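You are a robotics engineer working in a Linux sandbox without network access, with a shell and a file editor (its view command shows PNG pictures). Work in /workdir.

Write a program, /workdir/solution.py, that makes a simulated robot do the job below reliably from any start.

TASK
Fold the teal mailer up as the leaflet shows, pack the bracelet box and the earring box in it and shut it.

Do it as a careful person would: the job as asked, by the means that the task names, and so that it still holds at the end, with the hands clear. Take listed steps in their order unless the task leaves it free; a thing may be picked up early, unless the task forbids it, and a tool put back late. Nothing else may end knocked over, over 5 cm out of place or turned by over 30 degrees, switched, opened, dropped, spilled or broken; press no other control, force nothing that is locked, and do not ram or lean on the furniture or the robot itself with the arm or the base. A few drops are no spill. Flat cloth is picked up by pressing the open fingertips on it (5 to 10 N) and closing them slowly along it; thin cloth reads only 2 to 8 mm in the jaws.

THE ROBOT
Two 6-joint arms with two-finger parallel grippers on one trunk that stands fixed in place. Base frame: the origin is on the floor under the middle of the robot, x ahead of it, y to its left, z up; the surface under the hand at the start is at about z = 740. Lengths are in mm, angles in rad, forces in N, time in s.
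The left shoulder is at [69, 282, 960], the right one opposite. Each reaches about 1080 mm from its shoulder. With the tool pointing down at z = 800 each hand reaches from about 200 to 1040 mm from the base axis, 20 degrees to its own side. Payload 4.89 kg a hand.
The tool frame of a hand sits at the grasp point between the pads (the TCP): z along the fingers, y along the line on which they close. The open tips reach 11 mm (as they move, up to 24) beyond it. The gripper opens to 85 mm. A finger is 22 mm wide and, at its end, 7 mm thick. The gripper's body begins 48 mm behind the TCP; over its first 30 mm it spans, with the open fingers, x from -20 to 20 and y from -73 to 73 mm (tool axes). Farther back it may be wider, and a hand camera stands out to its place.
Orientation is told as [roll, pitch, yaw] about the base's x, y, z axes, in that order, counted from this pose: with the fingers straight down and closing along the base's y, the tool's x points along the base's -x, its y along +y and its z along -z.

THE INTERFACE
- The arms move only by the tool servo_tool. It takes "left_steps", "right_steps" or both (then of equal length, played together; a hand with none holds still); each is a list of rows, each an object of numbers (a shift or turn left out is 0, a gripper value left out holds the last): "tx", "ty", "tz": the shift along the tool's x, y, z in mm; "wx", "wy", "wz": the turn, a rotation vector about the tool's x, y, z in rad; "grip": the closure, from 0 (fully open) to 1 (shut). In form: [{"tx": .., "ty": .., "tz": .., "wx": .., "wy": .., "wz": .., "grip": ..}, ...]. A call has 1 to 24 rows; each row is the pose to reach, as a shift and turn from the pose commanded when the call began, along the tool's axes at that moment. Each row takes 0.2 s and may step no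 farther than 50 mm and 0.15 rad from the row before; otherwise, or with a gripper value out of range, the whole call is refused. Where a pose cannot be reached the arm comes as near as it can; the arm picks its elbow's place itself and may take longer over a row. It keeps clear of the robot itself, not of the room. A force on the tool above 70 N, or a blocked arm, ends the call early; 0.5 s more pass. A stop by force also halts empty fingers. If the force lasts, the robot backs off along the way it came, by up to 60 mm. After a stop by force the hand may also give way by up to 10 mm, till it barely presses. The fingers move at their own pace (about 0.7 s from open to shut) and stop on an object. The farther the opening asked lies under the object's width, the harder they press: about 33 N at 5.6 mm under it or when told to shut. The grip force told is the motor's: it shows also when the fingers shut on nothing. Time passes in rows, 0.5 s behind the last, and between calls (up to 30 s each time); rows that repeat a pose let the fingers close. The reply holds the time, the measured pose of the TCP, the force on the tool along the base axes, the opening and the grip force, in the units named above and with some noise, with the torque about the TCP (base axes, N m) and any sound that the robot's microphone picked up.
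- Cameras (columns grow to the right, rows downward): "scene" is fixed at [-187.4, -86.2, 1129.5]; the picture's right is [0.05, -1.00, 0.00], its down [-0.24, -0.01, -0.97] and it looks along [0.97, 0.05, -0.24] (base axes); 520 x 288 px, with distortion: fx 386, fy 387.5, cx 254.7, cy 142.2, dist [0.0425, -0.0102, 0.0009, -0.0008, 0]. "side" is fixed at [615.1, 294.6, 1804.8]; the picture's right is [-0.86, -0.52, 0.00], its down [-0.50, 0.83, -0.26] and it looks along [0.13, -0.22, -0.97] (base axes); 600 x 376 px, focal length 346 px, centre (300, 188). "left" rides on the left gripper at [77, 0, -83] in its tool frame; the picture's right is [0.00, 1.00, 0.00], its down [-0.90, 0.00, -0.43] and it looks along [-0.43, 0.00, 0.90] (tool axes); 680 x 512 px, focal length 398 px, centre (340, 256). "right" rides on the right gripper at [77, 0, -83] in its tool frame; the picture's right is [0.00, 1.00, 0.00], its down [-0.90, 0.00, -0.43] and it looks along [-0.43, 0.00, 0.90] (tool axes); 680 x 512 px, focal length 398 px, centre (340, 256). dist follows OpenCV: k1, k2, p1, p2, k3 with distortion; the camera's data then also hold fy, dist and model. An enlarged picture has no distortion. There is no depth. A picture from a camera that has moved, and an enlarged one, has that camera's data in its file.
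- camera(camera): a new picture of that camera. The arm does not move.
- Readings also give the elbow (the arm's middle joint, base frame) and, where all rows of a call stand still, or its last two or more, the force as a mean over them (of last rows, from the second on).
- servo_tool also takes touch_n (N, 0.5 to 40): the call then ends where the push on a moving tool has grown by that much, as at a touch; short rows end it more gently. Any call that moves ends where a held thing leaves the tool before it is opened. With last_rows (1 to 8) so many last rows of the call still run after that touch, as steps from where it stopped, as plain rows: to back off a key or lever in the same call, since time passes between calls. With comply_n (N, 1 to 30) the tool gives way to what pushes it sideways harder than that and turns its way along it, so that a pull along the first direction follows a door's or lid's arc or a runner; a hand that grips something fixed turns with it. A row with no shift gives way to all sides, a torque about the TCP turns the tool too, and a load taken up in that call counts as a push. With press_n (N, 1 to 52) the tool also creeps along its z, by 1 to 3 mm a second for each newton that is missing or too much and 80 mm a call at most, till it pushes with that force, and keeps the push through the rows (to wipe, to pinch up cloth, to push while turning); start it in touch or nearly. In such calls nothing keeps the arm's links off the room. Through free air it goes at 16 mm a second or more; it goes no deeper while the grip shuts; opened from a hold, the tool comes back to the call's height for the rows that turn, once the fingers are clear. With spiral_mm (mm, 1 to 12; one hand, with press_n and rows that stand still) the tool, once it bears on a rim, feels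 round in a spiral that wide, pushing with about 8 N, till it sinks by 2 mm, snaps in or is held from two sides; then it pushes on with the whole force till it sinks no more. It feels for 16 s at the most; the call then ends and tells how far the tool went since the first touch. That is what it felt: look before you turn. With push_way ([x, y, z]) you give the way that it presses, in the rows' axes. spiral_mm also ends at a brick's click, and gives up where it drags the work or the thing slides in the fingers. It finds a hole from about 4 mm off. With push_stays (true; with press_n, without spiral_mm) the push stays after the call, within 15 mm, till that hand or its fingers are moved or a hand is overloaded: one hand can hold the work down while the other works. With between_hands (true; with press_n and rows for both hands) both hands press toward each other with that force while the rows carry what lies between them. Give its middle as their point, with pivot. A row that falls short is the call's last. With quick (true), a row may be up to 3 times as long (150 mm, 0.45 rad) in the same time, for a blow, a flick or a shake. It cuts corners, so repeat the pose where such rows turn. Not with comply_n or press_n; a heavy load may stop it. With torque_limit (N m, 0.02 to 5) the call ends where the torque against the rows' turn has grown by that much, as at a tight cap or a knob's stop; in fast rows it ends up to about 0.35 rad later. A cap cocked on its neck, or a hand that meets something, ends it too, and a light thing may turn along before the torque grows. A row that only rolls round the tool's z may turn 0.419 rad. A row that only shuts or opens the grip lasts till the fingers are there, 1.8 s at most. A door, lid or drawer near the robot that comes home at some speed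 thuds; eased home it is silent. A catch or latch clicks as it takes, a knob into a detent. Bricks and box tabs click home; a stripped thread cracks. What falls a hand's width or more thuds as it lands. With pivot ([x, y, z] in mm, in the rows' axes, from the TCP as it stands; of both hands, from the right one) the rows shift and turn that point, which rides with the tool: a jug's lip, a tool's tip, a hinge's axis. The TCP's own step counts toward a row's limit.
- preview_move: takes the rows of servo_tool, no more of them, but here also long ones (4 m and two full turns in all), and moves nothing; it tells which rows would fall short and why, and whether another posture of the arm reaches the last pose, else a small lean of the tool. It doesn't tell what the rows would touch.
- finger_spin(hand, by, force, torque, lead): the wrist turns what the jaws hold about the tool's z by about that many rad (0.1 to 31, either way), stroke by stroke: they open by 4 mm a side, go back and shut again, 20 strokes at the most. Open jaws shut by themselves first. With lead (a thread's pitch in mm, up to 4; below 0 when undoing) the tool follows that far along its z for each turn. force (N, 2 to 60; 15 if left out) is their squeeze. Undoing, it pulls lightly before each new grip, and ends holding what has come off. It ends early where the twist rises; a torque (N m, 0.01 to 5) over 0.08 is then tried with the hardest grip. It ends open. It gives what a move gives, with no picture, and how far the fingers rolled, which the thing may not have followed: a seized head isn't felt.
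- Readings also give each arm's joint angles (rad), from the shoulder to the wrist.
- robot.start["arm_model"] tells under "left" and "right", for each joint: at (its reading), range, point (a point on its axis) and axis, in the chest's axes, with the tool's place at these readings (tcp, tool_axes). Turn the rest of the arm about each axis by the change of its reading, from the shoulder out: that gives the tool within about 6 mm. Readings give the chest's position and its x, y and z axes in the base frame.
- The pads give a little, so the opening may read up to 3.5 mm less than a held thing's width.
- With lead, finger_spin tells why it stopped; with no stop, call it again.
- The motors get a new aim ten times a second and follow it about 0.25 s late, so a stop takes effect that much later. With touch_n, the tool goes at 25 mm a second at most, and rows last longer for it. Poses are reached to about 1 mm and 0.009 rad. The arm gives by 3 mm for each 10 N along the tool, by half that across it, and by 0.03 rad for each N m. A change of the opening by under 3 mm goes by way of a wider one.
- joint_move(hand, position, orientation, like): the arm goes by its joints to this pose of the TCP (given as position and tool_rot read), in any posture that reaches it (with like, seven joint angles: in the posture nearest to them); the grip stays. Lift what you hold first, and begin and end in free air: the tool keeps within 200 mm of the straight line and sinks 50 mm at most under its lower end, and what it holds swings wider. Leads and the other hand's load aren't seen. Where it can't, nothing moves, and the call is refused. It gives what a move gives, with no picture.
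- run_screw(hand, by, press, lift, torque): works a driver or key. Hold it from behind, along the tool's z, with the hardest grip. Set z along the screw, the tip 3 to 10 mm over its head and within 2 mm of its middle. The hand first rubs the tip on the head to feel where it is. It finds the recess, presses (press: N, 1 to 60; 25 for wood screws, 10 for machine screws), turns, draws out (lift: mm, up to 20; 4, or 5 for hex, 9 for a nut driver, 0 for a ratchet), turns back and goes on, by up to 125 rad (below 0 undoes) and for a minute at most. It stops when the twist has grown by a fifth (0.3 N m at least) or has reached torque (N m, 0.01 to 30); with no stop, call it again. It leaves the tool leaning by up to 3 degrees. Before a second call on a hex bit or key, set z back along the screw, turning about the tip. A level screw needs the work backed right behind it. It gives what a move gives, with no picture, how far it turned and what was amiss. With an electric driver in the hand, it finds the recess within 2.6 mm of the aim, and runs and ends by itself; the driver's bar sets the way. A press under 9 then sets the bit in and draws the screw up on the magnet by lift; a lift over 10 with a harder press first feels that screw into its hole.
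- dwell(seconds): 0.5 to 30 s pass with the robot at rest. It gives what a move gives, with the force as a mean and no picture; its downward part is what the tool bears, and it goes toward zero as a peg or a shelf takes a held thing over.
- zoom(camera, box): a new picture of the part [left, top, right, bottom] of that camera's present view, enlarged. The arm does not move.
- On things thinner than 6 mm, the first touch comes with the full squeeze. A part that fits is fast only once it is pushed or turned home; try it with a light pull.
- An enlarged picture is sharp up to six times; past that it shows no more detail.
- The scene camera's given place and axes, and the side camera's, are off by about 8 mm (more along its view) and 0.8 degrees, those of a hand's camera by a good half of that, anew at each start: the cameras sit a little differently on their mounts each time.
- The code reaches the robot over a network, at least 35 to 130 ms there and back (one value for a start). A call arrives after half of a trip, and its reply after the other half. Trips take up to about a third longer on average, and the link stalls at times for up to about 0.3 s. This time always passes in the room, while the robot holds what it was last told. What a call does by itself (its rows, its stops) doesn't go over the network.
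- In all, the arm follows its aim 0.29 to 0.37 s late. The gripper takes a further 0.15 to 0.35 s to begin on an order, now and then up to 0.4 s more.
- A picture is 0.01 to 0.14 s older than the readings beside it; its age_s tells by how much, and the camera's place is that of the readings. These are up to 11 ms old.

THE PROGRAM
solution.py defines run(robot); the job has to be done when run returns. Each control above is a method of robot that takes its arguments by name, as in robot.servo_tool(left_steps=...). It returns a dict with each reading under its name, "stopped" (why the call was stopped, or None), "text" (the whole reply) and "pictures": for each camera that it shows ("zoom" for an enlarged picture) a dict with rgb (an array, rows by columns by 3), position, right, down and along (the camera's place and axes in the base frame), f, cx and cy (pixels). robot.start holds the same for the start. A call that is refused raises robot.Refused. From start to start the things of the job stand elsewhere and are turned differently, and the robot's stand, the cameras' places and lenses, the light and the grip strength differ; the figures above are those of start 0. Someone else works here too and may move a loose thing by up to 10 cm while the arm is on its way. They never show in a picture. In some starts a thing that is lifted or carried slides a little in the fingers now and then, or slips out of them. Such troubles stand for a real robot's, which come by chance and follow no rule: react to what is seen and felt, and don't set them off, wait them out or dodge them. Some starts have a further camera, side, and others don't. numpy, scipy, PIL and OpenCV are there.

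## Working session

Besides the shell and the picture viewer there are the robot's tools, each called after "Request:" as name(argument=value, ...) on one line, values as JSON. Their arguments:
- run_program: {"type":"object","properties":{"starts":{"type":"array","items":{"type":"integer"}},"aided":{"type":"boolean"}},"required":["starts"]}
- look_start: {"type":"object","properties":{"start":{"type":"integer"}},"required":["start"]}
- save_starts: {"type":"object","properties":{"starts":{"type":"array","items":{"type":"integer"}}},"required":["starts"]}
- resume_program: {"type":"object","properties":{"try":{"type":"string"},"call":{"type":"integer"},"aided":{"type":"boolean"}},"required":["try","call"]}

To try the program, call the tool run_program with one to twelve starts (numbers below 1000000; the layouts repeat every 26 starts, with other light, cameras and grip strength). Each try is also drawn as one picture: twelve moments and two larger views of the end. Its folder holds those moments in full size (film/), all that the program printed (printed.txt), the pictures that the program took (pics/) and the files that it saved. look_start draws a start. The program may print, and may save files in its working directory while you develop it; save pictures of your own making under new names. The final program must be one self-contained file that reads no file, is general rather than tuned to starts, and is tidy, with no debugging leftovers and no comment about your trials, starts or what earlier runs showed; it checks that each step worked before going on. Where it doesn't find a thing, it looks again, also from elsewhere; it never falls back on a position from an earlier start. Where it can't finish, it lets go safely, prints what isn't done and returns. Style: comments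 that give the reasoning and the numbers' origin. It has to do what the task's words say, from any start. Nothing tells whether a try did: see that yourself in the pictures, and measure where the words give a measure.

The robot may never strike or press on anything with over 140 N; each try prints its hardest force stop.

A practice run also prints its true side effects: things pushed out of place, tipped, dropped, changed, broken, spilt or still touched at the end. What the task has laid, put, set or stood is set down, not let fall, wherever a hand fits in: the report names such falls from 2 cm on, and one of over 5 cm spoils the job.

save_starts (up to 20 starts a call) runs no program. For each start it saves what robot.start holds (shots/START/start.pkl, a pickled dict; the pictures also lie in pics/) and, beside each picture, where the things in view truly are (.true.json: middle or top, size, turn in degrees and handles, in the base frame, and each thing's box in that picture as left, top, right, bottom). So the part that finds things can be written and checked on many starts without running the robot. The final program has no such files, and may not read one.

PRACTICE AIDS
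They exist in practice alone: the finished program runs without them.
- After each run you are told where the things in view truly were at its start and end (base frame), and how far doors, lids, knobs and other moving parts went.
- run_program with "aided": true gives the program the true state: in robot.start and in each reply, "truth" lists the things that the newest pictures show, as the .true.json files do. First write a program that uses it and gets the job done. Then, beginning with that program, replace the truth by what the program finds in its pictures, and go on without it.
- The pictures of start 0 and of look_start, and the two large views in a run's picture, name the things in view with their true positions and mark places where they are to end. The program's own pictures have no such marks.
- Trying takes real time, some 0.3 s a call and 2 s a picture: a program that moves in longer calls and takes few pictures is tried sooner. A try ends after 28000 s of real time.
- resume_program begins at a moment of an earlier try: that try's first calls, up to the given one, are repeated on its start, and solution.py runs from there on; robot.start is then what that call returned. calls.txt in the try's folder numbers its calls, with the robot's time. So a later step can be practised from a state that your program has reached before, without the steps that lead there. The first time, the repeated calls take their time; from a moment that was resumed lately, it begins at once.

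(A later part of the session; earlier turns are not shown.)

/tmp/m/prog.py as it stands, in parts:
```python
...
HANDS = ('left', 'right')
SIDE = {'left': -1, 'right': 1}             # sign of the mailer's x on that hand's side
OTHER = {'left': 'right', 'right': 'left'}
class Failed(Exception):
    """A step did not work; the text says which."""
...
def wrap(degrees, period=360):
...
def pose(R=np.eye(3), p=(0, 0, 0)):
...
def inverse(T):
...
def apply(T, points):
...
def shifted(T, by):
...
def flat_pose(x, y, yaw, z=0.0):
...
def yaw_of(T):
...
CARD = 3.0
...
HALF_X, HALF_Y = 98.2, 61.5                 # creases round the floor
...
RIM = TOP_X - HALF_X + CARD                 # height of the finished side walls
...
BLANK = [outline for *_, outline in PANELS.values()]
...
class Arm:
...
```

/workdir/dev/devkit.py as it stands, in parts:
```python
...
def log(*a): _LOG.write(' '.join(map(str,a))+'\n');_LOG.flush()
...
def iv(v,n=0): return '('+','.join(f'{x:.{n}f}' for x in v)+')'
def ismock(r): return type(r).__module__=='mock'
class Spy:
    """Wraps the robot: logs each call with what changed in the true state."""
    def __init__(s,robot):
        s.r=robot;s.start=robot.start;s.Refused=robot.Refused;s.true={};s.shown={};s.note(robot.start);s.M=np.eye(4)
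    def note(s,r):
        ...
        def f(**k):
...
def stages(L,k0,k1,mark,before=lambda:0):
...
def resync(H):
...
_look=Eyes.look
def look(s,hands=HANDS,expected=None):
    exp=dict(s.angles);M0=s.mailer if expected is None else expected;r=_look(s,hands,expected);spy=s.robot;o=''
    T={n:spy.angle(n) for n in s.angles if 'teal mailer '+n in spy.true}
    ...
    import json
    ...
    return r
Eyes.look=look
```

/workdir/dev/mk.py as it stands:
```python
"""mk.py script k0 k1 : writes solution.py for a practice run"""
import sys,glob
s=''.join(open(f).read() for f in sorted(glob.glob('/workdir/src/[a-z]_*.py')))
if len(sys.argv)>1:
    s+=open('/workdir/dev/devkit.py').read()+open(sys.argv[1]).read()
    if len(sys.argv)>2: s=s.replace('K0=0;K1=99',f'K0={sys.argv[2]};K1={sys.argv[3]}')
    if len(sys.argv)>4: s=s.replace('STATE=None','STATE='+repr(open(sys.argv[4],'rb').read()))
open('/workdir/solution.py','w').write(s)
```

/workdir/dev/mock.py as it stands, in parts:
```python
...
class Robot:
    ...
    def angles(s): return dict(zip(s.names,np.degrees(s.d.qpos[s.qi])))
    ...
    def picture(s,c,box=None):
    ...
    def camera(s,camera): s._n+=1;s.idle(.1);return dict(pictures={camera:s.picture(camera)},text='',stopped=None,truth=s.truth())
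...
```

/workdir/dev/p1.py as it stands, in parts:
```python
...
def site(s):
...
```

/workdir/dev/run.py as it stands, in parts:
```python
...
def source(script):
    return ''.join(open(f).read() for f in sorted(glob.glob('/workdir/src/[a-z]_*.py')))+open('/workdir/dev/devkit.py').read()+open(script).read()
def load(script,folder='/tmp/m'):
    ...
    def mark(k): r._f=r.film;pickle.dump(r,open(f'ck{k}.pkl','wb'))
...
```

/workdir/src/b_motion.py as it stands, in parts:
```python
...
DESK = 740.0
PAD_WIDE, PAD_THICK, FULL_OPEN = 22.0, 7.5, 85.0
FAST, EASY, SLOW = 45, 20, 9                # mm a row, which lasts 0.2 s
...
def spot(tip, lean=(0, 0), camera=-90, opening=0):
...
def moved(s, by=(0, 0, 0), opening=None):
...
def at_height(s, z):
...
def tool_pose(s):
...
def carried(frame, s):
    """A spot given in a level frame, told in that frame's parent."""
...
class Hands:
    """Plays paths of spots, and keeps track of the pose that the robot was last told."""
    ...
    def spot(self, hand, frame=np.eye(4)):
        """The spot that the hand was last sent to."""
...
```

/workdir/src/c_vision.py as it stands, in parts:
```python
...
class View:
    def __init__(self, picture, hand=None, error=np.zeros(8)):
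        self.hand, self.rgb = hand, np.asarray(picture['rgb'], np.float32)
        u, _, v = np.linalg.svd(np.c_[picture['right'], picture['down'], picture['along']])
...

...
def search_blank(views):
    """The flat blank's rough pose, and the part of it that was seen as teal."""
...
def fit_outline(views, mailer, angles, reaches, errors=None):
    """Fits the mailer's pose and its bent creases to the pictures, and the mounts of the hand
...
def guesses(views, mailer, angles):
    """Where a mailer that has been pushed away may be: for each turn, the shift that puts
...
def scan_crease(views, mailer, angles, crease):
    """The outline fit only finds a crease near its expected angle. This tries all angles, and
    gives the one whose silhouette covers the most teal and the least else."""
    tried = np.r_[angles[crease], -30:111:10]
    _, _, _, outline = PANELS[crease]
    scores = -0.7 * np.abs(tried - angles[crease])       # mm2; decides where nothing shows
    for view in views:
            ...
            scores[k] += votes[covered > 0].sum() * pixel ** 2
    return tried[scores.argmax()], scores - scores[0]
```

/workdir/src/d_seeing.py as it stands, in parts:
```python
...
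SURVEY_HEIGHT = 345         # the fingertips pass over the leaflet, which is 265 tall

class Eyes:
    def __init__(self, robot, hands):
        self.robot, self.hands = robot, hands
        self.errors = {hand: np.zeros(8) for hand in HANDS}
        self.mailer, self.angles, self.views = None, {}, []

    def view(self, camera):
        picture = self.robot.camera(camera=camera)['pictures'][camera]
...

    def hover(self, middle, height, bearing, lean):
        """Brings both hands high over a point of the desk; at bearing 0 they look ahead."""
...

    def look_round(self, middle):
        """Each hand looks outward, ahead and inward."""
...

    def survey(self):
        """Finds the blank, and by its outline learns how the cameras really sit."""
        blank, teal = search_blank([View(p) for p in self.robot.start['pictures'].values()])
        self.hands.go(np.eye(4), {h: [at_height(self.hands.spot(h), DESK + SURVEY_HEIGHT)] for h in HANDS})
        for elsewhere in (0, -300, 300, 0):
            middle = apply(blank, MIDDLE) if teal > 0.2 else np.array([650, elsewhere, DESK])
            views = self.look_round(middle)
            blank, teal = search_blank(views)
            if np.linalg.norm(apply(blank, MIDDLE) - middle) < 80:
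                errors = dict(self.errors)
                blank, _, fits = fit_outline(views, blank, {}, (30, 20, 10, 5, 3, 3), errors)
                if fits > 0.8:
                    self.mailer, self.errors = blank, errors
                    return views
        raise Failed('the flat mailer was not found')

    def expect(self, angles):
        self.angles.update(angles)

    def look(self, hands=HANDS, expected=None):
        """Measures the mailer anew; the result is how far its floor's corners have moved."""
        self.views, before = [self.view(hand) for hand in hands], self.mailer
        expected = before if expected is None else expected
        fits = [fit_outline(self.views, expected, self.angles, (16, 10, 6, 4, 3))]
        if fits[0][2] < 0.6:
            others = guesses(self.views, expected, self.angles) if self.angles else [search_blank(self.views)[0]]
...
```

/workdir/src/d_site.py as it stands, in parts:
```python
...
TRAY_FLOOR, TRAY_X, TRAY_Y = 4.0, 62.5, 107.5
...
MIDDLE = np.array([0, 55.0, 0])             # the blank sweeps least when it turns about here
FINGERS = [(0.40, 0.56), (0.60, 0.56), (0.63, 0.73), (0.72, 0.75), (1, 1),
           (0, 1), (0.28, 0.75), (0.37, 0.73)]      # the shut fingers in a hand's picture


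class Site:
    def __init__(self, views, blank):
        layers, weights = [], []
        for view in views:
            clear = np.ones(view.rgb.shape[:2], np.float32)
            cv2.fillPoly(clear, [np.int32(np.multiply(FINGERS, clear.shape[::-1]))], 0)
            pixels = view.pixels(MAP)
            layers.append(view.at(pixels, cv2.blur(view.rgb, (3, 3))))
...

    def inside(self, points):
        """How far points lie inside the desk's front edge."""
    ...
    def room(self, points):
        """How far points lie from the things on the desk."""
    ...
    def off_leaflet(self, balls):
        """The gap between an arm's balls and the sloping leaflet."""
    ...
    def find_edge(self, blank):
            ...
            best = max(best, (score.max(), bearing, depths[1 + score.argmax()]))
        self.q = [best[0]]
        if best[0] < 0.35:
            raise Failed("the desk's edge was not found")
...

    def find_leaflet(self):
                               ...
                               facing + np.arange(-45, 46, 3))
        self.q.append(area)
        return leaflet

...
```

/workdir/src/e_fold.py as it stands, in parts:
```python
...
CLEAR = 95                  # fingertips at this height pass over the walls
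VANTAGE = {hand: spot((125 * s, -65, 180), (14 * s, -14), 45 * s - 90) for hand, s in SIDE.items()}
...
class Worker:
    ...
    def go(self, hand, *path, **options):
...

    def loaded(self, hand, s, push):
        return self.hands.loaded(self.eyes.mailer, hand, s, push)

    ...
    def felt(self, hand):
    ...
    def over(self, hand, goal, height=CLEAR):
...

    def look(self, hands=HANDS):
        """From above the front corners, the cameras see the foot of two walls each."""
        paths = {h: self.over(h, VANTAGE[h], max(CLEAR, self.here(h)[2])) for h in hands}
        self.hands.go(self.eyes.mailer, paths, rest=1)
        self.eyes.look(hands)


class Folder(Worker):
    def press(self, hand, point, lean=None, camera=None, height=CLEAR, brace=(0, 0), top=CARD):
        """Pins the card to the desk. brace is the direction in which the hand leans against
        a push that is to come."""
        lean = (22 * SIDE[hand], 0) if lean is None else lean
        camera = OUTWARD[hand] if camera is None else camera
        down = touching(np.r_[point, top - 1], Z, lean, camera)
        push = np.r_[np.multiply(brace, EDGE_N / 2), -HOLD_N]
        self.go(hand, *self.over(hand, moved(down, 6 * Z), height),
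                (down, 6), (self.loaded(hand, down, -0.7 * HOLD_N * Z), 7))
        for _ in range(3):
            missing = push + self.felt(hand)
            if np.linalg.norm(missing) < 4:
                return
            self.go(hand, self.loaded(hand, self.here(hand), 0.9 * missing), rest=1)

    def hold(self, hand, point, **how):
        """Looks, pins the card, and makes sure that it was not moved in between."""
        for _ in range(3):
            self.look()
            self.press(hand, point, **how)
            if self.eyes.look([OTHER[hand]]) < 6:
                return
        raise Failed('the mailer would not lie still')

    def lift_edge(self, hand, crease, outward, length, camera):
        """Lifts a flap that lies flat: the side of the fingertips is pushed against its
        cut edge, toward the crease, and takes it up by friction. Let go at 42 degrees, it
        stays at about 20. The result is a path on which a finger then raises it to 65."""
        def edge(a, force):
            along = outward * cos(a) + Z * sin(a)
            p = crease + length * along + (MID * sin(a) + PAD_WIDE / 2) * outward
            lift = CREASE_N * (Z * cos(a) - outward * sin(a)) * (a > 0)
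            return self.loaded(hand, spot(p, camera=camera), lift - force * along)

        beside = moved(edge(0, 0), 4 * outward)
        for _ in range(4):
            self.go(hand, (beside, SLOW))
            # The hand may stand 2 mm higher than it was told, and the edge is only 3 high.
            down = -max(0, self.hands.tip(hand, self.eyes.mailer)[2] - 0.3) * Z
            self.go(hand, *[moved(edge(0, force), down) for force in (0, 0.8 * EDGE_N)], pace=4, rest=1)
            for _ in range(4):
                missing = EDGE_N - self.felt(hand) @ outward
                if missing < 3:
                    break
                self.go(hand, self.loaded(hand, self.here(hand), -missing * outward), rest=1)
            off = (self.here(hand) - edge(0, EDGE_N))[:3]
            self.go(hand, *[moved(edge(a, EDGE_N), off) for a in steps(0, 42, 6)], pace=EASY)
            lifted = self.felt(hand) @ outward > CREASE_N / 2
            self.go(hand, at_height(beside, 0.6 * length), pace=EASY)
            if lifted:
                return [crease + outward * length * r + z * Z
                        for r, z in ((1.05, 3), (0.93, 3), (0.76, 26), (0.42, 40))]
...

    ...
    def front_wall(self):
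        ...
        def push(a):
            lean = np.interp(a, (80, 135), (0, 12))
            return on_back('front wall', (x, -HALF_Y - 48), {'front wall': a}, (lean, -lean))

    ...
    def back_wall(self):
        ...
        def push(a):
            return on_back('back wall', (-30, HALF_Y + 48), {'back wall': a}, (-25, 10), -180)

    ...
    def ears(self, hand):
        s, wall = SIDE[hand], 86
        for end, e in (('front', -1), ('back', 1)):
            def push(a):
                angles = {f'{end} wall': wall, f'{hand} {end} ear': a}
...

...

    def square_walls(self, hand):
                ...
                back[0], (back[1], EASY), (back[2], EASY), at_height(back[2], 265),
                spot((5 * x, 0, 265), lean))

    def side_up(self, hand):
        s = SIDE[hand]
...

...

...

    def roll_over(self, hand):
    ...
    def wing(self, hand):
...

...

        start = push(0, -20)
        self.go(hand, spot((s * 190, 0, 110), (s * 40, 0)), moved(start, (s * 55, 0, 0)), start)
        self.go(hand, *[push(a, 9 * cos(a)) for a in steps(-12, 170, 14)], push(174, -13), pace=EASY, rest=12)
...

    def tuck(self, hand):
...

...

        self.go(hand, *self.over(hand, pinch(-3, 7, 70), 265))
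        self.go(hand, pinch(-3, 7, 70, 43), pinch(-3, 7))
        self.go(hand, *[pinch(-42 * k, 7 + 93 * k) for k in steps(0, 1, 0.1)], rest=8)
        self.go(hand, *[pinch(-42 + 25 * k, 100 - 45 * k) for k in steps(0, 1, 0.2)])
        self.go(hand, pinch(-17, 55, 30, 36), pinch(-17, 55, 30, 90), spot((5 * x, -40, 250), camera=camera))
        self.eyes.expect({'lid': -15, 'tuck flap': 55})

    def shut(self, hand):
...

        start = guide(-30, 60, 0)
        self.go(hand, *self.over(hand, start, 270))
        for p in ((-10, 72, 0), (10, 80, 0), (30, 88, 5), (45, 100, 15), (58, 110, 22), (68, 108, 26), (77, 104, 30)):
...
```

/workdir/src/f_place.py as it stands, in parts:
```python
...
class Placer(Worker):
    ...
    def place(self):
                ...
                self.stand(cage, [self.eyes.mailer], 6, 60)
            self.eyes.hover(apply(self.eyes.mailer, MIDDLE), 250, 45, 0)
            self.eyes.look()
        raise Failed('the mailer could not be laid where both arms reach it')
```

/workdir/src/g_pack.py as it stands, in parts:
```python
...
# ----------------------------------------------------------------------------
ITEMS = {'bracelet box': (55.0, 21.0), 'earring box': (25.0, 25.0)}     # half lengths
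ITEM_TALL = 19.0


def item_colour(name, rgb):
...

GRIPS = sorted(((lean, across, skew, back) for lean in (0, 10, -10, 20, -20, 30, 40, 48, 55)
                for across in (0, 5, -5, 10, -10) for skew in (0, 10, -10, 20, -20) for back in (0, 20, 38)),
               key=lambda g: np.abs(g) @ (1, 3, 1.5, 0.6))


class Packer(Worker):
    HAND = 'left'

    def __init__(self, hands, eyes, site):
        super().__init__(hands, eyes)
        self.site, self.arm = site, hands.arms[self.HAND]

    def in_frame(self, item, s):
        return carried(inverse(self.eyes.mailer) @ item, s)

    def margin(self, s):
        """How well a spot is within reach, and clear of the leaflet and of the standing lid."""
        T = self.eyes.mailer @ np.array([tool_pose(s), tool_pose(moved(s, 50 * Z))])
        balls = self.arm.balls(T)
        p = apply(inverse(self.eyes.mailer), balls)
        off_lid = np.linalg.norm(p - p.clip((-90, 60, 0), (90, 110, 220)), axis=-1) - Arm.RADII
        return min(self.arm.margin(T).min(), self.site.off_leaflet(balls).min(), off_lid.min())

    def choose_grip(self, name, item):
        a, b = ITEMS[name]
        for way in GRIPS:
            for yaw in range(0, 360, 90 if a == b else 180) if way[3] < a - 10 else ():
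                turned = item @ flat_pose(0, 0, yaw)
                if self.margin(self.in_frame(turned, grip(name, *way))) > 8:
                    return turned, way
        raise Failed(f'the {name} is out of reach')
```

View /workdir/dev/a.png

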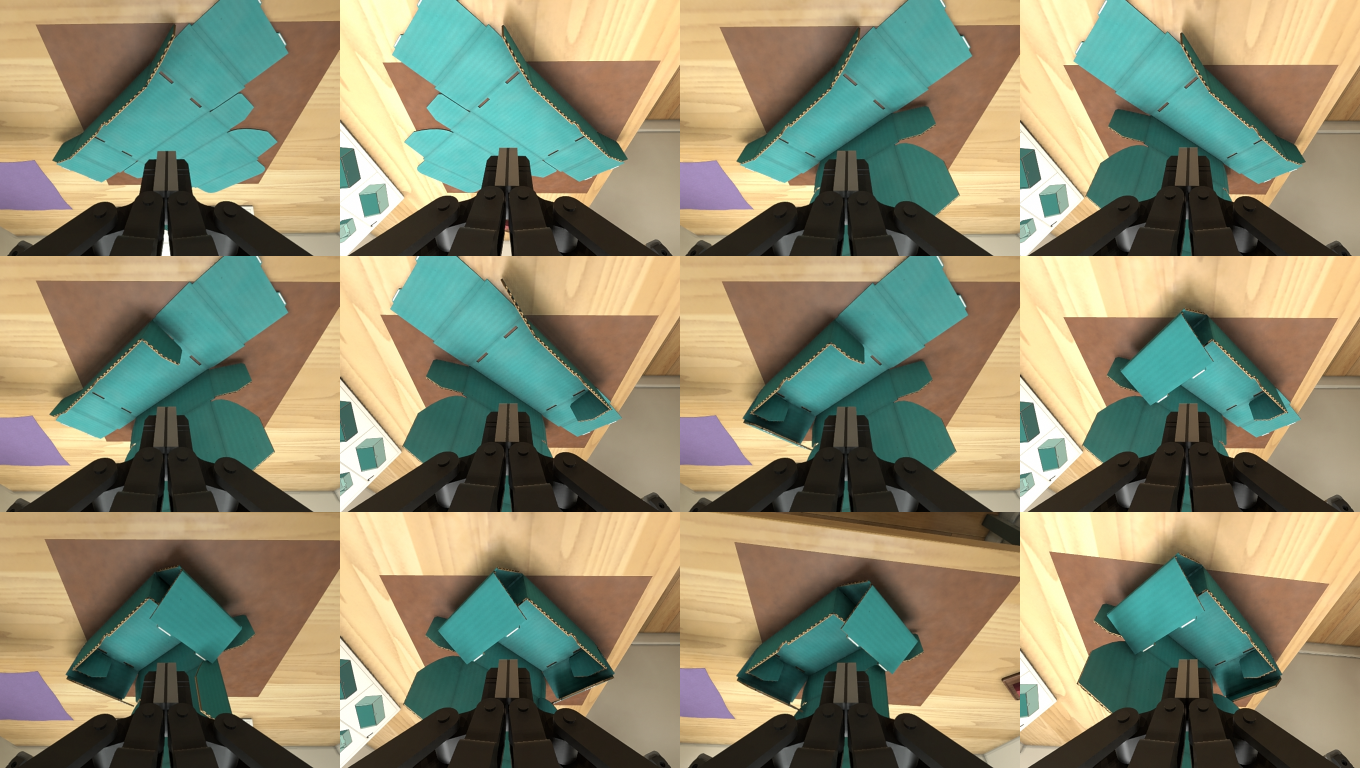

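```bash
cd /workdir && python - <<'E'
def sub(p,*pairs):
    s=open(p).read()
    for a,b in pairs:
        assert s.count(a)==1,(p,a,s.count(a));s=s.replace(a,b)
    open(p,'w').write(s)
open('dev/ed.py','w').write('''def sub(p,*pairs):
    p='/workdir/'+p;s=open(p).read()
    for x in pairs:
        if len(x)==3:
            assert s.count(x[0])==1,(p,x[0],s.count(x[0]));a=s.index(x[0]);b=s.index(x[1],a) if x[1] else len(s);s=s[:a]+x[2]+s[b:]
        else:
            assert s.count(x[0])==1,(p,x[0],s.count(x[0]));s=s.replace(*x)
    open(p,'w').write(s)
''')
E
cd dev; python - <<'E'
from ed import sub
sub('src/c_vision.py',("    return tried[scores.argmax()], scores - scores[0]\n","    return tried[scores.argmax()]\n"),
 ("scores = -0.7 * np.abs(tried - angles[crease])       # mm2; decides where nothing shows","scores = -3.0 * np.abs(tried - angles[crease])      # in mm2; a wrong flap shows as 1000 and more"))
sub('src/d_site.py',("FINGERS = [","\n\nclass Site",""),
("""            clear = np.ones(view.rgb.shape[:2], np.float32)
            cv2.fillPoly(clear, [np.int32(np.multiply(FINGERS, clear.shape[::-1]))], 0)
""","""            clear = ndimage.binary_closing(view.rgb.any(-1), iterations=2) * 1.0
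"""),
("        self.q = [best[0]]\n",""),
("""        self.q.append(area)
        return leaflet""","""        if area < 30000:                    # about half of what it scores in full view
            raise Failed('the leaflet was not found')
        return leaflet"""),
("""        self.q.append(area)
        return tray""","""        if area < 7000:                     # a third of its rim
            raise Failed('the tray was not found')
        return tray"""))
sub('src/d_seeing.py',("\n\n\nclass Eyes","""
FINGERS = [(0.40, 0.56), (0.60, 0.56), (0.63, 0.73), (0.72, 0.75), (1, 1),
           (0, 1), (0.28, 0.75), (0.37, 0.73)]      # the shut fingers in a hand's picture


class Eyes"""),
("    def view(self, camera)","    def hover","""    def view(self, hand):
        view = View(self.robot.camera(camera=hand)['pictures'][hand], hand, self.errors[hand])
        if self.hands.width(hand) < 2:
            cv2.fillPoly(view.rgb, [np.int32(np.multiply(FINGERS, view.rgb.shape[1::-1]))], 0)
        return view

"""),
("    def survey(self)","    def expect","""    def survey(self):
        \"\"\"Finds the blank and the things round it. The blank's known outline also tells
        how the cameras really sit on the hands.\"\"\"
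        blank, teal = search_blank([View(p) for p in self.robot.start['pictures'].values()])
        self.hands.go(np.eye(4), {h: [at_height(self.hands.spot(h), DESK + SURVEY_HEIGHT)] for h in HANDS})
        for elsewhere in (0, -300, 300, 0):
            middle = apply(blank, MIDDLE) if teal > 0.2 else np.array([650, elsewhere, DESK])
            views = self.look_round(middle)
            blank, teal = search_blank(views)
            if np.linalg.norm(apply(blank, MIDDLE) - middle) < 80:
                errors = dict(self.errors)
                blank, _, fits = fit_outline(views, blank, {}, (30, 20, 10, 5, 3, 3), errors)
                if fits > 0.8:
                    break
        else:
            raise Failed('the flat mailer was not found')
        self.mailer, self.errors = blank, errors
        for elsewhere in ((150, 200, 0), (-100, -200, 0)):
            try:
                return Site(views, blank)
            except Failed:
                views += self.look_round(middle + elsewhere)
        return Site(views, blank)

"""),
("    def look(self",None,'''    def look(self, hands=HANDS):
        """Measures the mailer anew. The result is how far its floor's corners have moved,
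        or infinity if it was not recognised."""
        self.views, before = [self.view(hand) for hand in hands], self.mailer
        fits = [fit_outline(self.views, before, self.angles, (16, 10, 6, 4, 3))]
        if fits[0][2] < 0.65:
            others = guesses(self.views, before, self.angles) if self.angles else [search_blank(self.views)[0]]
            fits += [fit_outline(self.views, T, self.angles, (30, 20, 16, 10, 6, 4, 3)) for T in others]
        mailer, angles, self.fits = max(fits, key=lambda fit: fit[2])
        if self.fits < 0.4:
            return np.inf
        self.mailer, self.angles = mailer, angles
        return np.linalg.norm(apply(mailer, BLANK[0]) - apply(before, BLANK[0]), axis=1).max()

    def find_again(self):
        for height, bearing in ((290, 45), (SURVEY_HEIGHT, 0), (SURVEY_HEIGHT, 90)):
            self.hands.rise(DESK + height)
            self.hover(apply(self.mailer, MIDDLE), height, bearing, 0)
            if np.isfinite(self.look()):
                return
        raise Failed('the mailer was lost from sight')

    def stands(self, crease):
        """Whether the last pictures show this crease folded, whatever was expected."""
        self.angles[crease] = scan_crease(self.views, self.mailer, self.angles, crease)
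        return self.angles[crease] > 65
'''),
("self.hands.go(np.eye(4), {h: [at_height(self.hands.spot(h), DESK + SURVEY_HEIGHT)] for h in HANDS})","self.hands.rise(DESK + SURVEY_HEIGHT)"))
sub('src/c_vision.py',("np.asarray(picture['rgb'], np.float32)","np.ascontiguousarray(picture['rgb'], np.float32)"))
sub('src/b_motion.py',("    def loaded(self",'''    def rise(self, height):
        low = {hand: [at_height(self.spot(hand), height)] for hand in HANDS if self.spot(hand)[2] < height - 1}
        if low:
            self.go(np.eye(4), low)

    def loaded(self'''))
sub('src/f_place.py',("""            self.eyes.hover(apply(self.eyes.mailer, MIDDLE), 250, 45, 0)
            self.eyes.look()
""","""            self.eyes.hover(apply(self.eyes.mailer, MIDDLE), 250, 45, 0)
            if np.isinf(self.eyes.look()):
                self.eyes.find_again()
"""))
sub('src/e_fold.py',("    def look(self, hands=HANDS):","    def press(",'''    def look(self):
        """From above the front corners, the cameras see the foot of two walls each."""
        for _ in range(4):
            paths = {h: self.over(h, VANTAGE[h], max(CLEAR, self.here(h)[2])) for h in HANDS}
            self.hands.go(self.eyes.mailer, paths, rest=1)
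            off = self.eyes.look()
            if off < 30:
                return
            if np.isinf(off):
                self.eyes.find_again()
        raise Failed('the mailer was not recognised from close by')

'''),
("    def hold(self","    def lift_edge",'''    def hold(self, hand, point, **how):
        """Pins the card, and makes sure that it was not moved since the last look."""
        for _ in range(3):
            self.press(hand, point, **how)
            if self.eyes.look([OTHER[hand]]) < 6:
                return
            self.look()
        raise Failed('the mailer would not lie still')

    def hold_wall(self, hand):
        self.hold(hand, (SIDE[hand] * 102, -10), top=RIM - 4.5)


class Folder(Worker):
    def until_folded(self, creases, step, *arguments):
        for _ in range(3):
            felt_right = step(*arguments) is not False
            self.look()
            if all([self.eyes.stands(crease) for crease in creases]) and felt_right:
                return
        raise Failed(f'the {" and ".join(creases) or "tuck flap"} would not stay folded')

    def fold_up(self):
        """The steps in the leaflet's order."""
        self.look()
        self.until_folded(['front wall'], self.front_wall)
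        self.until_folded(['back wall'], self.back_wall)
        for hand in HANDS:
            self.until_folded([f'{hand} front ear', f'{hand} back ear'], self.ears, hand)
        for hand in HANDS:
            self.until_folded([f'{hand} outer wall'], self.side, hand)
        for hand in HANDS:
            self.until_folded([f'{hand} lid wing'], self.wing, hand)
        self.until_folded([], self.tuck, 'right')

'''),
("""        s, wall = SIDE[hand], 86
""","""        s, wall = SIDE[hand], 86
        self.hold(OTHER[hand], (-30 * s, -8))
"""),
("    def side_up(self",'''    def side(self, hand):
        self.hold(OTHER[hand], (-30 * SIDE[hand], -8), brace=(SIDE[hand], 0))
        self.square_walls(hand)
        self.side_up(hand)
        self.roll_over(hand)

    def side_up(self'''),
("""                spot((5 * x, 0, 265), lean))
""","""                spot((5 * x, 0, 265), lean))
        self.eyes.expect({'front wall': 86, 'back wall': 89, 'lid': 0})
"""),
("""        start = push(0, -20)
""","""        if self.eyes.angles.get(f'{OTHER[hand]} lid wing'):
            self.hold_wall(OTHER[hand])
        else:
            self.hold(OTHER[hand], (-30 * s, -8))
        start = push(0, -20)
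"""),
("""        self.go(hand, *self.over(hand, pinch(-3, 7, 70), 265))
""","""        self.hold_wall(OTHER[hand])
        self.go(hand, *self.over(hand, pinch(-3, 7, 70), 265))
"""),
("""        self.go(hand, *[pinch(-42 + 25""","""        held = self.hands.width(hand) > CARD / 2
        self.go(hand, *[pinch(-42 + 25"""),
("""        self.eyes.expect({'lid': -15, 'tuck flap': 55})
""","""        self.eyes.expect({'lid': -15, 'tuck flap': 55} if held else {})
        return bool(held)
"""),
("""        start = guide(-30, 60, 0)
""","""        self.hold_wall(OTHER[hand])
        start = guide(-30, 60, 0)
"""))
sub('src/g_pack.py',("GRIPS = sorted",None,'''GRIPS = sorted(((lean, across, skew, back) for lean in (0, 10, -10, 20, -20, 30, 40, 48, 55)
                for across in (0, 5, -5, 10, -10) for skew in (0, 10, -10, 20, -20) for back in (0, 12, 30, 46)),
               key=lambda g: np.abs(g) @ (1, 3, 1.5, 0.6))
LIFT = 28                   # a carried item just clears the other one
GATE = np.array([-235.0, 0, 0])             # from here, a hand gets past the standing lid


class Packer(Worker):
    HAND = 'left'

    def __init__(self, hands, eyes, site):
        super().__init__(hands, eyes)
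        self.site, self.arm = site, hands.arms[self.HAND]

    def local(self, item):
        return inverse(self.eyes.mailer) @ item

    def in_mailer(self, point):
        return (np.abs(apply(inverse(self.eyes.mailer), point)[:2]) < (HALF_X, HALF_Y)).all()

    def ground(self, point):
        on_tray = (np.abs(apply(inverse(self.site.tray), point)[:2]) < (TRAY_X + 10, TRAY_Y + 10)).all()
        return DESK + (CARD if self.in_mailer(point) else TRAY_FLOOR if on_tray else 0)

    def margin(self, *spots):
        """How well spots are within reach, and clear of the leaflet, the desk and the lid."""
        T = self.eyes.mailer @ np.array([tool_pose(s) for s in spots])
        balls = self.arm.balls(T)
        p = apply(inverse(self.eyes.mailer), balls)
        off_lid = np.linalg.norm(p - p.clip((-90, 65, 0), (90, 110, 220)), axis=-1) - Arm.RADII
        return min(self.arm.margin(T).min(), self.site.off_leaflet(balls).min(), off_lid.min(),
                   (p[..., 2] - Arm.RADII)[:, 2:].min())

    def travel(self, goal, height):
        """Takes the empty hand to a spot; between the mailer and the desk it goes by the gate."""
        here, path = self.here(self.HAND), []
        if max(here[1], goal[1]) > 120 > min(here[1], goal[1]):
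            path = [at_height(here, max(here[2], CLEAR if here[1] < 120 else 0)),
                    spot(GATE + height * Z, camera=goal[5], opening=goal[6])]
        self.go(self.HAND, *path, goal, rest=1)

    def find(self, name, near):
        """Looks for an item round a point, then farther about."""
        for aside in ((0, 0), (-60, 130), (-160, 0), (0, 260), (-260, 200)):
            point = near + (*aside, 0)
            out = (point - self.arm.base) * (1, 1, 0)
            lean = np.clip((np.linalg.norm(out) - 850) / 8, 0, 30)
            ray = flat_pose(*point[:2], np.degrees(np.arctan2(out[1], out[0])), DESK)
            post = carried(self.local(ray), spot((-30 - 4.5 * lean, 0, 170), (-lean, 0), 180, FULL_OPEN))
            if post[0] > -190 and post[1] < 200:
                post = spot((min(post[0], -70), min(post[1], -25), 170), camera=-150, opening=FULL_OPEN)
            if self.margin(post) > 0:
                self.travel(post, 170)
                item = find_item(self.eyes.view(self.HAND), name, point, 200, self.ground)
                if item is not None:
                    return item
        raise Failed(f'the {name} was not found')

    def choose_grip(self, name, item, ways=GRIPS):
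        """The plainest grip that the arm can take: the item's pose turned to suit it, and the grip."""
        a, b = ITEMS[name]
        turns = [item @ flat_pose(0, 0, yaw) for yaw in range(0, 360, 90 if a == b else 180)]
        turns.sort(key=lambda T: abs(wrap(yaw_of(self.local(T)) - yaw_of(PLACES[name]))))
        for needed in (15, 5):
            for way in ways:
                for turned in turns if way[3] < a - 8 else ():
                    s = carried(self.local(turned), grip(name, *way))
                    if self.margin(s, moved(s, LIFT * Z)) > needed:
                        return turned, way
        return None, None

    def pick(self, name, item):
        """Grips an item. The result is its pose and the grip, or None if it was not there."""
        hand = self.HAND
        for _ in range(3):
            item, way = self.choose_grip(name, item)
            if way is None:
                raise Failed(f'the {name} is out of reach')
            s = carried(self.local(item), grip(name, *way))
            above = moved(s, 30 * Z - 40 * tool_pose(s)[:3, 2])
            self.travel(above, 130)
            seen = find_item(self.eyes.view(hand), name, item[:3, 3], 110, self.ground)
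            if seen is None:
                return None
            period = 90 if name == 'earring box' else 180
            off = inverse(item) @ seen
            item = item @ flat_pose(*off[:2, 3], wrap(yaw_of(off), period), off[2, 3])
            if np.linalg.norm(off[:2, 3]) < 8 and abs(wrap(yaw_of(off), period)) < 8:
                break
        s = carried(self.local(item), grip(name, *way))
        self.go(hand, moved(s, 22 * Z), (s, 6), rest=1)
        width = 2 * ITEMS[name][1]
        if np.linalg.norm(self.felt(hand)) < 10:
            # The tips reach farther as they close, so the hand is set for the item's width.
            self.go(hand, moved(s, opening=width - 7), rest=3)
            if abs(self.hands.width(hand) - width) < 5:
                return item @ flat_pose(-way[3], 0, way[2]) @ flat_pose(way[3], 0, 0), way
        self.go(hand, s, above)
        return None

    def carry(self, item, path):
        """Takes the held item along (pose, pace); if it slips out, the result is False."""
        hand, last = self.HAND, self.local(item)
        held, spots = carried(inverse(last), self.here(hand)), []
        for T, pace in path:
            spots.append((carried(T, held), pace))
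        return not self.go(hand, *spots, carrying=True, rest=1) and self.hands.width(hand) > held[6] + 2.5

    def stage(self, name, item, way):
        """The nearest free place on the desk where the item can be gripped from straight above."""
        shifts = np.mgrid[-400:401:25, -400:401:25, :1].reshape(3, -1).T
        for shift in sorted(shifts, key=np.linalg.norm):
            T = flat_pose(*(item[:3, 3] + shift)[:2], yaw_of(item), DESK)
            if (min(self.site.room(T[None, :3, 3])[0], self.site.inside(T[:3, 3])) > 85
                    and self.local(T)[0, 3] < GATE[0] + 20
                    and self.margin(carried(self.local(T), grip(name, *way[:2], 0, way[3]))) > 25
                    and self.choose_grip(name, shifted(T, 20 * X), GRIPS[:1])[1]):
                return self.local(T)
        raise Failed(f'there is no free place to change the grip on the {name}')

    def put(self, name):
        """Brings an item to its place in the mailer, wherever it lies or falls on the way."""
        hand, near, place = self.HAND, self.site.tray[:3, 3], PLACES[name]
        for _ in range(9):
            item = self.find(name, near)
            off = inverse(place) @ self.local(item)
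            near = item[:3, 3]
            if (abs(self.local(item)[1, 3] - place[1, 3]) < 8 and abs(self.local(item)[0, 3]) < 72 - ITEMS[name][0]
                    and abs(wrap(yaw_of(off), 90)) < 12):
                return
            picked = self.pick(name, item)
            if picked is None:
                continue
            item, way = picked
            start = self.local(item)
            path = [(shifted(start, LIFT * Z), SLOW)]
            if any(way):
                goal = self.stage(name, item, way)
                path += [(shifted(goal, (LIFT + TRAY_FLOOR) * Z), 25)]
            elif self.in_mailer(near):
                goal = place
                path += [(shifted(goal, LIFT * Z), SLOW)]
            else:
                goal, gate = place, pose(place[:3, :3], GATE)
                path += [(shifted(gate, (LIFT + TRAY_FLOOR) * Z), 30), (shifted(gate, (RIM + 14) * Z), 30),
                         (shifted(goal, (RIM + 11) * Z), 30), (shifted(goal, 22 * Z), 14)]
            kept = self.carry(item, path + [(shifted(goal, -0.5 * Z), 6)])
            here = self.here(hand)
            near = apply(self.eyes.mailer, here[:3])
            opened = moved(here, opening=here[6] + 16)
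            self.go(hand, opened, opened, (at_height(opened, max(here[2], CLEAR)), EASY if kept else FAST))
        raise Failed(f'the {name} could not be put in the mailer')

    def push_back(self):
        """The open gripper is too wide to set the bracelet box down by the wall, so it is slid there."""
        def behind(y, z):
            return spot((0, y, z), opening=64)

        self.look()
        self.hold_wall(OTHER[self.HAND])
        self.go(self.HAND, *self.over(self.HAND, behind(-38, 30)), (behind(-38, 9), SLOW), (behind(1, 9), 6), rest=1)
        self.go(self.HAND, (behind(-10, 9), SLOW), behind(-10, CLEAR))

    def pack(self):
        self.put('bracelet box')
        self.push_back()
        self.look()
        self.put('earring box')
        self.look()
'''),("ITEM_TALL = 19.0\n","ITEM_TALL = 19.0\nPLACES = {'bracelet box': flat_pose(0, 2, 180, CARD), 'earring box': flat_pose(0, -19, -90, CARD)}\n"))
sub('dev/devkit.py',("def look(s,hands=HANDS,expected=None):","def look(s,hands=HANDS):"),("M0=s.mailer if expected is None else expected;r=_look(s,hands,expected)","M0=s.mailer;r=_look(s,hands)"),
("Eyes.look=look","""Eyes.look=look
_stands=Eyes.stands
def stands(s,c):
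    a=s.angles[c];r=_stands(s,c)
    if a!=s.angles[c] or not r: log(f'   scan {c} {a:.0f}>{s.angles[c]:.0f}')
    return r
Eyes.stands=stands
_find_item=find_item;SPY=[]
def find_item(view,name,near,reach,ground):
    r=_find_item(view,name,near,reach,ground);t=SPY[0].true.get(name)
    log('   item',name[:4],None if r is None else 'err'+iv([*(r[:2,3]-t['centre'][:2]),wrap(yaw_of(r)-t['yaw'],90)],1) if t else iv([*r[:3,3],yaw_of(r)]))
    import json
    open('items.txt','a').write(json.dumps(dict(pos=view.nominal[:3,3].tolist(),err=SPY[0].eyes.errors['left'].tolist(),name=name,near=list(near),reach=reach,true=t,got=None if r is None else r.tolist()))+'\\n')
    return r
"""),("s.r=robot;s.start","SPY[:]=[s];s.r=robot;s.start"))
E
cat > t1.py <<'E'
MOCK=dict(start=int(os.environ.get('S',16)));K0=0;K1=99;STATE=None
def run(robot,k0=K0,k1=K1,mark=lambda k:0):
    import base64,zlib
    spy=Spy(robot);H=Hands(spy);E=Eyes(spy,H);spy.eyes=E;f=Folder(H,E);resync(H);S=Site.__new__(Site)
    if k0: E.mailer,E.angles,E.errors,S.__dict__=pickle.loads(zlib.decompress(base64.b64decode(STATE or robot.state)))
    def mk(k):
        d={n:getattr(S,n) for n in('inward','edge','leaflet','tray')};d['free']=np.int16(S.free.clip(-50,150)).astype('f4')
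        st=base64.b64encode(zlib.compress(pickle.dumps((E.mailer,E.angles,E.errors,d))));open(f'state{k}.txt','wb').write(st)
        if ismock(robot): robot.state=st
        mark(k)
    def s0():
        S.__dict__=E.survey().__dict__;log('site',S.inward,S.edge,S.tray[:2,3],S.leaflet[:2,3]);Placer(H,E,S).place();f.look()
    U=lambda *a:lambda:f.until_folded(*a);P=Packer(H,E,S)
    stages([s0,U(['front wall'],f.front_wall),U(['back wall'],f.back_wall)]+[U([f'{h} front ear',f'{h} back ear'],f.ears,h) for h in HANDS]+[U([f'{h} outer wall'],f.side,h) for h in HANDS]
        +[U([f'{h} lid wing'],f.wing,h) for h in HANDS]+[U([],f.tuck,'right'),lambda:P.put('bracelet box'),lambda:(P.push_back(),P.look()),lambda:(P.put('earring box'),P.look()),U(['lid'],f.shut,'right')],k0,k1,mk)
E
cd ..; S=11 python dev/run.py dev/t1.py 0 99 > /tmp/o.txt; grep -c . /tmp/o.txt; grep -E 'NEAR|SLACK|scan|EXC|>' /tmp/o.txt | cut -c1-200 | head -30; sed -n '/stage 10/,$p' /tmp/o.txt | cut -c1-200
```

```text
186
   scan front wall 90>110
[105] square_walls 189.9s L(-224.8,0.3,264.6) | B=86 right_coup>lid SLACK 14
[126] square_walls 237.4s R(224.1,1.0,264.3) | B=89 left_coup>lid
[147] wing 282.9s L(-52.8,61.3,114.5)F(-3,-4,0) | B=85 lid=-13 Lw=166 right_coup>lid
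[178] pick 337.5s L(-116.9,391.5,17.1)w69.0 |  SLACK 8
[179] pick 338.9s L(-117.6,390.8,17.4)w44.0 | brac(1040,-105,754,-56,0)  SLACK 8
[180] carry 343.7s L(-301.1,226.9,14.3)w43.8 | brac(866,69,750,-55,1)  SLACK 13
[188] carry 361.5s L(-87.0,-7.2,72.0)w41.9 | teal(628,-292,741,-97,0) brac(632,-204,818,-87,0) left_fol>Lw
[189] carry 362.9s L(-85.5,-6.2,63.2)w41.9F(-8,-15,65) | brac(632,-206,814,-86,8) Lw=103 Lt=100 left_fol>Lw
EXC Failed('a move was stopped (row 4 (left hand): the force on the tool passed its limit)') ['<lambda>:1614', 'put:1491', 'carry:1451', 'go:866', 'go:366']
--- stage 10
[174] travel 330.5s L(-194.8,265.8,170.7)w85.0 | 
   item brac err(0.0,0.0,1.5)
[176] travel 335.6s L(-139.6,370.5,70.9)w69.0 | 
   item brac err(-1.0,1.0,1.5)
[178] pick 337.5s L(-116.9,391.5,17.1)w69.0 |  SLACK 8
[179] pick 338.9s L(-117.6,390.8,17.4)w44.0 | brac(1040,-105,754,-56,0)  SLACK 8
[180] carry 343.7s L(-301.1,226.9,14.3)w43.8 | brac(866,69,750,-55,1)  SLACK 13
[181] put 345.7s L(-301.8,226.8,94.9)w51.0 | 
[182] travel 350.7s L(-313.2,199.2,169.5)w85.0 | 
   item brac err(0.0,0.0,-0.1)
[184] travel 352.6s L(-260.7,251.4,75.1)w62.0 | 
   item brac err(0.0,0.0,-0.1)
[186] pick 354.7s L(-259.9,252.2,5.0)w62.0 | 
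[187] pick 356.1s L(-259.9,252.1,5.6)w41.9 | 
[188] carry 361.5s L(-87.0,-7.2,72.0)w41.9 | teal(628,-292,741,-97,0) brac(632,-204,818,-87,0) left_fol>Lw
[189] carry 362.9s L(-85.5,-6.2,63.2)w41.9F(-8,-15,65) | brac(632,-206,814,-86,8) Lw=103 Lt=100 left_fol>Lw
EXC Failed('a move was stopped (row 4 (left hand): the force on the tool passed its limit)') ['<lambda>:1614', 'put:1491', 'carry:1451', 'go:866', 'go:366']

74s real, sim 0..363s, peak 71N
```

```bash
cd /workdir/dev; python - <<'E'
from ed import sub
sub('src/c_vision.py',("    tried = np.r_[angles[crease], -30:111:10]\n","    tried = np.r_[angles[crease], -30:71:10]\n"),
 ("scores = -3.0 * np.abs(tried - angles[crease])      # in mm2; a wrong flap shows as 1000 and more","scores = -400.0 * (tried != angles[crease])     # in mm2; a flap that sticks out shows as 1500"))
sub('src/d_seeing.py',("> 65","> 70"))
sub('src/e_fold.py',("""        for hand in HANDS:
            self.until_folded([f'{hand} lid wing'], self.wing, hand)
        self.until_folded([], self.tuck, 'right')
""","""
    def shut_lid(self):
        for hand in HANDS:
            self.until_folded([f'{hand} lid wing'], self.wing, hand)
        self.until_folded([], self.tuck, 'right')
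        self.until_folded(['lid'], self.shut, 'right')
"""),("        if self.eyes.angles.get(f'{OTHER[hand]} lid wing')","        start = push(0, -20)","        self.hold_wall(OTHER[hand])\n"))
sub('src/g_pack.py',("flat_pose(0, 2, 180, CARD)","flat_pose(0, -3, 180, CARD)"),("p.clip((-90, 65, 0), (90, 110, 220))","p.clip((-140, 60, 0), (140, 75, 240))"),
("""        self.look()
        self.hold_wall(OTHER[self.HAND])
        self.go(self.HAND, *self.over(self.HAND, behind(-38, 30)), (behind(-38, 9), SLOW)""","""        self.go(self.HAND, *self.over(self.HAND, behind(-42, 30)), (behind(-42, 9), SLOW)"""),
("""        self.put('bracelet box')
        self.push_back()
        self.look()
""","""        self.hold_wall(OTHER[self.HAND])
        self.put('bracelet box')
        self.push_back()
"""),("min(post[1], -25)","min(post[1], -40)"),
("""            self.go(hand, opened, opened, (at_height(opened, max(here[2], CLEAR)), EASY if kept else FAST))
""","""            self.go(hand, opened, opened, (at_height(opened, max(here[2], CLEAR)), EASY))
"""),("kept = self.carry","self.carry"),
("""        return not self.go(hand, *spots, carrying=True, rest=1) and self.hands.width(hand) > held[6] + 2.5
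""","""        self.go(hand, *spots, carrying=True, rest=1)
"""),("; if it slips out, the result is False.","; the hand stops where it slips out."))
sub('dev/t1.py',("        +[U([f'{h} lid wing']",None,"""        +[lambda:(P.hold_wall('right'),P.put('bracelet box')),P.push_back,lambda:(P.put('earring box'),P.look())]+[U([f'{h} lid wing'],f.wing,h) for h in HANDS]+[U([],f.tuck,'right'),U(['lid'],f.shut,'right')],k0,k1,mk)
"""))
E
cd ..; S=11 python dev/run.py dev/t1.py 7 99 | cut -c1-200
```

```text
--- stage 7
[143] hold 273.0s R(101.9,-9.5,63.3)F(-0,-1,28) | 
[144] hold 274.0s R(101.7,-9.6,62.9)F(0,-0,42) | 
   look 0.99 moved 0.4 err(0.2,0.3,-0.0) RBe=84/90 Lt=83/100 Li=96/80 Rt=84/100 Ri=96/79
[146] travel 277.1s L(-201.2,263.1,170.7)w85.0 | 
   item brac err(0.0,0.0,1.5)
[148] travel 282.2s L(-149.5,369.6,70.9)w69.0 | 
   item brac err(-1.0,1.0,1.5)
[150] pick 284.1s L(-127.5,391.4,17.1)w69.0 |  SLACK 8
[151] pick 285.5s L(-128.1,390.7,17.4)w44.0 | brac(1040,-105,754,-56,0)  SLACK 8
[152] carry 290.3s L(-306.1,220.7,14.3)w43.8 | brac(866,69,750,-55,1)  SLACK 13
[153] put 292.3s L(-306.7,220.6,94.9)w51.0 | 
[154] travel 297.3s L(-317.1,192.6,169.5)w85.0 | 
   item brac err(0.0,0.0,-0.1)
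[156] travel 299.2s L(-266.4,246.7,75.1)w62.0 | 
   item brac err(0.0,0.0,-0.1)
[158] pick 301.3s L(-265.5,247.5,5.0)w62.0 | 
[159] pick 302.7s L(-265.5,247.4,5.6)w41.9 | 
[160] carry 308.1s L(0.6,-3.7,72.0)w41.9 | brac(622,-202,818,-89,0) left_coup>Lw left_coup>lid left_coup>tuck
[161] carry 310.3s L(1.9,-3.2,8.1)w41.9 | brac(623,-204,754,-89,0) left_coup>lid
[162] put 312.3s L(0.6,-3.8,95.6)w51.0 | brac(623,-204,752,-89,0) left_coup>lid
[163] travel 313.9s L(-67.8,-41.3,169.3)w85.0 | 
   item brac err(-0.1,-0.2,0.1)
--- stage 8
[165] push_back 319.2s L(2.1,0.9,9.5)w64.0 | brac(659,-203,752,-89,0) 
[166] push_back 320.6s L(0.8,-10.8,95.6)w64.0 | teal(626,-202,741,-89,0) 
--- stage 9
[167] travel 324.0s L(-201.3,261.5,170.7)w85.0 | 
   item earr err(0.0,0.0,7.5)
[169] travel 329.1s L(-196.0,345.0,79.4)w70.0 | 
   item earr err(-1.0,0.0,0.0)
[171] pick 331.2s L(-181.7,357.4,14.4)w70.0 |  SLACK 9
[172] pick 332.6s L(-182.2,357.0,15.2)w49.8 | earr(980,-13,756,-147,0)  SLACK 9
[173] carry 336.6s L(-282.7,259.4,11.0)w49.8 | earr(880,86,752,-147,0)  SLACK 12
[174] put 338.6s L(-283.4,258.8,94.9)w59.0 | earr(880,86,750,-147,0) 
[175] travel 343.2s L(-302.1,212.7,169.5)w85.0 | 
   item earr err(-0.2,0.4,7.5)
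[177] travel 345.7s L(-282.7,259.0,74.8)w70.0 | 
   item earr err(-0.2,0.4,0.0)
[179] pick 347.8s L(-282.1,259.8,5.2)w70.0 | 
[180] pick 349.2s L(-282.0,259.7,6.1)w49.8 | earr(880,85,752,-147,0) 
[181] carry 354.6s L(1.7,-19.6,72.3)w49.8 | earr(606,-204,818,-179,0) 
[182] carry 356.8s L(3.0,-19.0,8.1)w49.8 | earr(607,-205,754,-179,0) 
[183] put 358.8s L(1.8,-19.8,95.7)w59.0 | earr(607,-205,752,-179,0) 
[184] travel 361.2s L(-66.6,-41.3,169.3)w85.0 | 
   item earr err(-0.3,1.4,9.1)
[186] look 363.9s L(-120.6,-66.6,179.9) R(128.9,-63.3,179.7) | teal(626,-200,741,-89,0) brac(659,-200,752,-89,0) earr(606,-203,752,-179,0) 
   look 0.99 moved 4.9 err(-0.1,0.4,0.0) RBe=83/90 Lt=83/100 Li=96/80 Rt=83/100 Ri=96/79
--- stage 10
[189] hold 366.9s R(101.9,-9.5,63.1)F(0,-1,28) | 
[190] hold 367.9s R(101.8,-9.5,62.7)F(0,-0,42) | 
   look 0.99 moved 0.4 err(0.2,0.3,-0.0) RBe=83/90 Lt=83/100 Li=96/80 Rt=83/100 Ri=96/79
[192] wing 371.2s L(-125.5,98.2,103.0) | 
[193] wing 376.6s L(-52.0,59.7,114.9)F(-4,-4,1) | teal(628,-198,745,-90,2) brac(660,-200,756,-90,2) earr(608,-202,756,-180,2) B=85 lid=-12 Lw=166 right_coup>Rw
[194] wing 377.8s L(-52.0,59.5,114.8)F(-4,-4,1) | 
[195] wing 379.8s L(-164.5,36.6,114.5) | teal(628,-198,741,-90,0) brac(660,-200,752,-90,0) earr(608,-202,752,-180,0) lid=-0 Lw=98 
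[196] look 382.8s L(-122.2,-69.8,180.1) R(127.3,-63.5,179.6) | earr(608,-202,752,180,0) 
   look 0.98 moved 4.8 err(0.0,0.3,0.1) RBe=83/90 Lt=82/99 Li=96/80 Rt=83/100 Ri=96/79
--- stage 11
[199] hold 386.0s L(-102.5,-10.0,62.8)F(-0,-1,30) | 
[200] hold 387.0s L(-102.4,-10.1,62.5)F(-0,-1,43) | 
   look 0.99 moved 0.5 err(-0.4,0.2,0.1) RBe=82/90 Lt=82/100 Li=96/80 Rt=83/100 Ri=96/79
[202] wing 390.3s R(125.1,98.6,101.8) | 
[203] wing 395.7s R(52.8,60.0,115.7)F(4,-4,1) | teal(630,-199,745,-89,2) brac(663,-200,756,-88,2) earr(611,-202,756,-179,2) lid=-13 Rw=164 
[204] wing 396.9s R(52.8,59.7,115.6)F(4,-4,0) | 
[205] wing 398.9s R(164.8,35.3,114.4) | teal(630,-199,741,-89,0) brac(663,-200,752,-88,0) earr(611,-203,752,-179,0) lid=-1 Rw=97 
[206] look 401.9s L(-128.6,-65.1,180.2) R(120.9,-70.0,179.6) | 
   look 0.98 moved 6.2 err(-0.1,0.4,0.0) RBe=83/90 Lt=82/99 Li=96/80 Rt=83/100 Ri=96/79
--- stage 12
[209] hold 405.1s L(-102.6,-9.9,62.8)F(-0,-1,30) | 
[210] hold 406.1s L(-102.4,-9.9,62.4)F(-0,-0,43) | 
   look 0.99 moved 0.4 err(-0.4,0.4,0.1) RBe=82/90 Lt=82/100 Li=96/80 Rt=83/100 Ri=96/79
[212] tuck 409.0s R(25.0,81.1,213.3)w70.0 | 
[213] tuck 410.0s R(25.0,80.9,212.8)w2.7 | tuck=7 
[214] tuck 414.4s R(25.1,127.2,166.5)w2.7F(0,-3,2) | lid=-40 tuck=98 
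[215] tuck 416.0s R(25.1,92.2,200.8)w2.7 | lid=-16 tuck=55 
[216] tuck 418.2s R(123.7,-39.4,250.4) | tuck=51 
[217] look 421.0s L(-125.8,-65.4,180.1) R(123.8,-64.4,179.7) | 
   look 0.98 moved 0.4 err(-0.1,0.3,-0.0) RBe=83/90 Lt=82/99 Li=96/80 Rt=82/100 Ri=96/79
--- stage 13
[220] hold 424.2s L(-102.6,-10.0,62.8)F(-0,-1,29) | 
[221] hold 425.2s L(-102.5,-10.0,62.4)F(-1,-0,43) | 
   look 0.99 moved 0.8 err(-0.5,0.2,0.2) RBe=82/90 Lt=82/100 Li=96/80 Rt=82/100 Ri=96/79
[223] shut 428.3s R(4.5,149.0,200.1)w50.0 | 
[224] shut 429.5s R(4.8,93.2,205.0)w50.0 | B=88 lid=-6 
[225] shut 430.7s R(4.9,42.7,190.1)w50.0F(-0,0,3) | B=91 lid=9 tuck=66 
[226] shut 431.9s R(4.9,4.9,164.1)w50.2F(0,-2,6) | lid=28 tuck=80 
[227] shut 432.9s R(4.9,-14.2,136.9)w50.3F(0,-5,6) | B=89 lid=47 tuck=95 
[228] shut 433.9s R(4.9,-22.0,111.9)w50.5F(1,-8,5) | B=86 lid=65 tuck=101 
[229] shut 434.7s R(4.9,-27.9,93.4)w50.5F(0,-8,3) | lid=75 
[230] shut 435.5s R(5.0,-31.7,76.3)w50.4F(-0,-6,2) | lid=84 tuck=97 
[231] shut 436.5s R(5.1,-30.6,76.1)w62.1F(0,0,2) | F=85 lid=79 tuck=92 
[232] shut 437.5s R(5.2,-33.5,73.0)w62.0F(0,-0,4) | lid=87 tuck=89 
[233] shut 438.5s R(5.2,-41.7,68.7)w62.2F(-0,3,7) | B=91 lid=91 
[234] shut 442.3s R(5.1,-41.8,68.7)w62.1F(0,3,7) | 
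[235] shut 443.3s R(4.7,-44.4,126.0)w62.0 | 
[236] look 445.9s L(-126.0,-65.3,180.1) R(123.5,-64.3,179.7) | 
   look 0.98 moved 0.8 err(-0.1,0.3,-0.1) RBe=85/90 lid=85/92 Lt=81/99 Li=96/80 Rt=82/100 Ri=96/79 Lw=92/98 Rw=92/97

41s real, sim 270..446s, peak 48N
```

```bash
cd /workdir/dev; python - <<'E'
from ed import sub
sub('src/g_pack.py',("np.array([-235.0, 0, 0])  ","np.array([-235.0, -25, 0])"),
("(shifted(goal, (RIM + 11) * Z), 30)","(pose(place[:3, :3], (0, GATE[1], RIM + 14)), 30),\n                         (shifted(goal, (RIM + 5) * Z), 14)"))
E
cd ..; python dev/mk.py dev/t1.py 0 99
```

```text
(no output)
```

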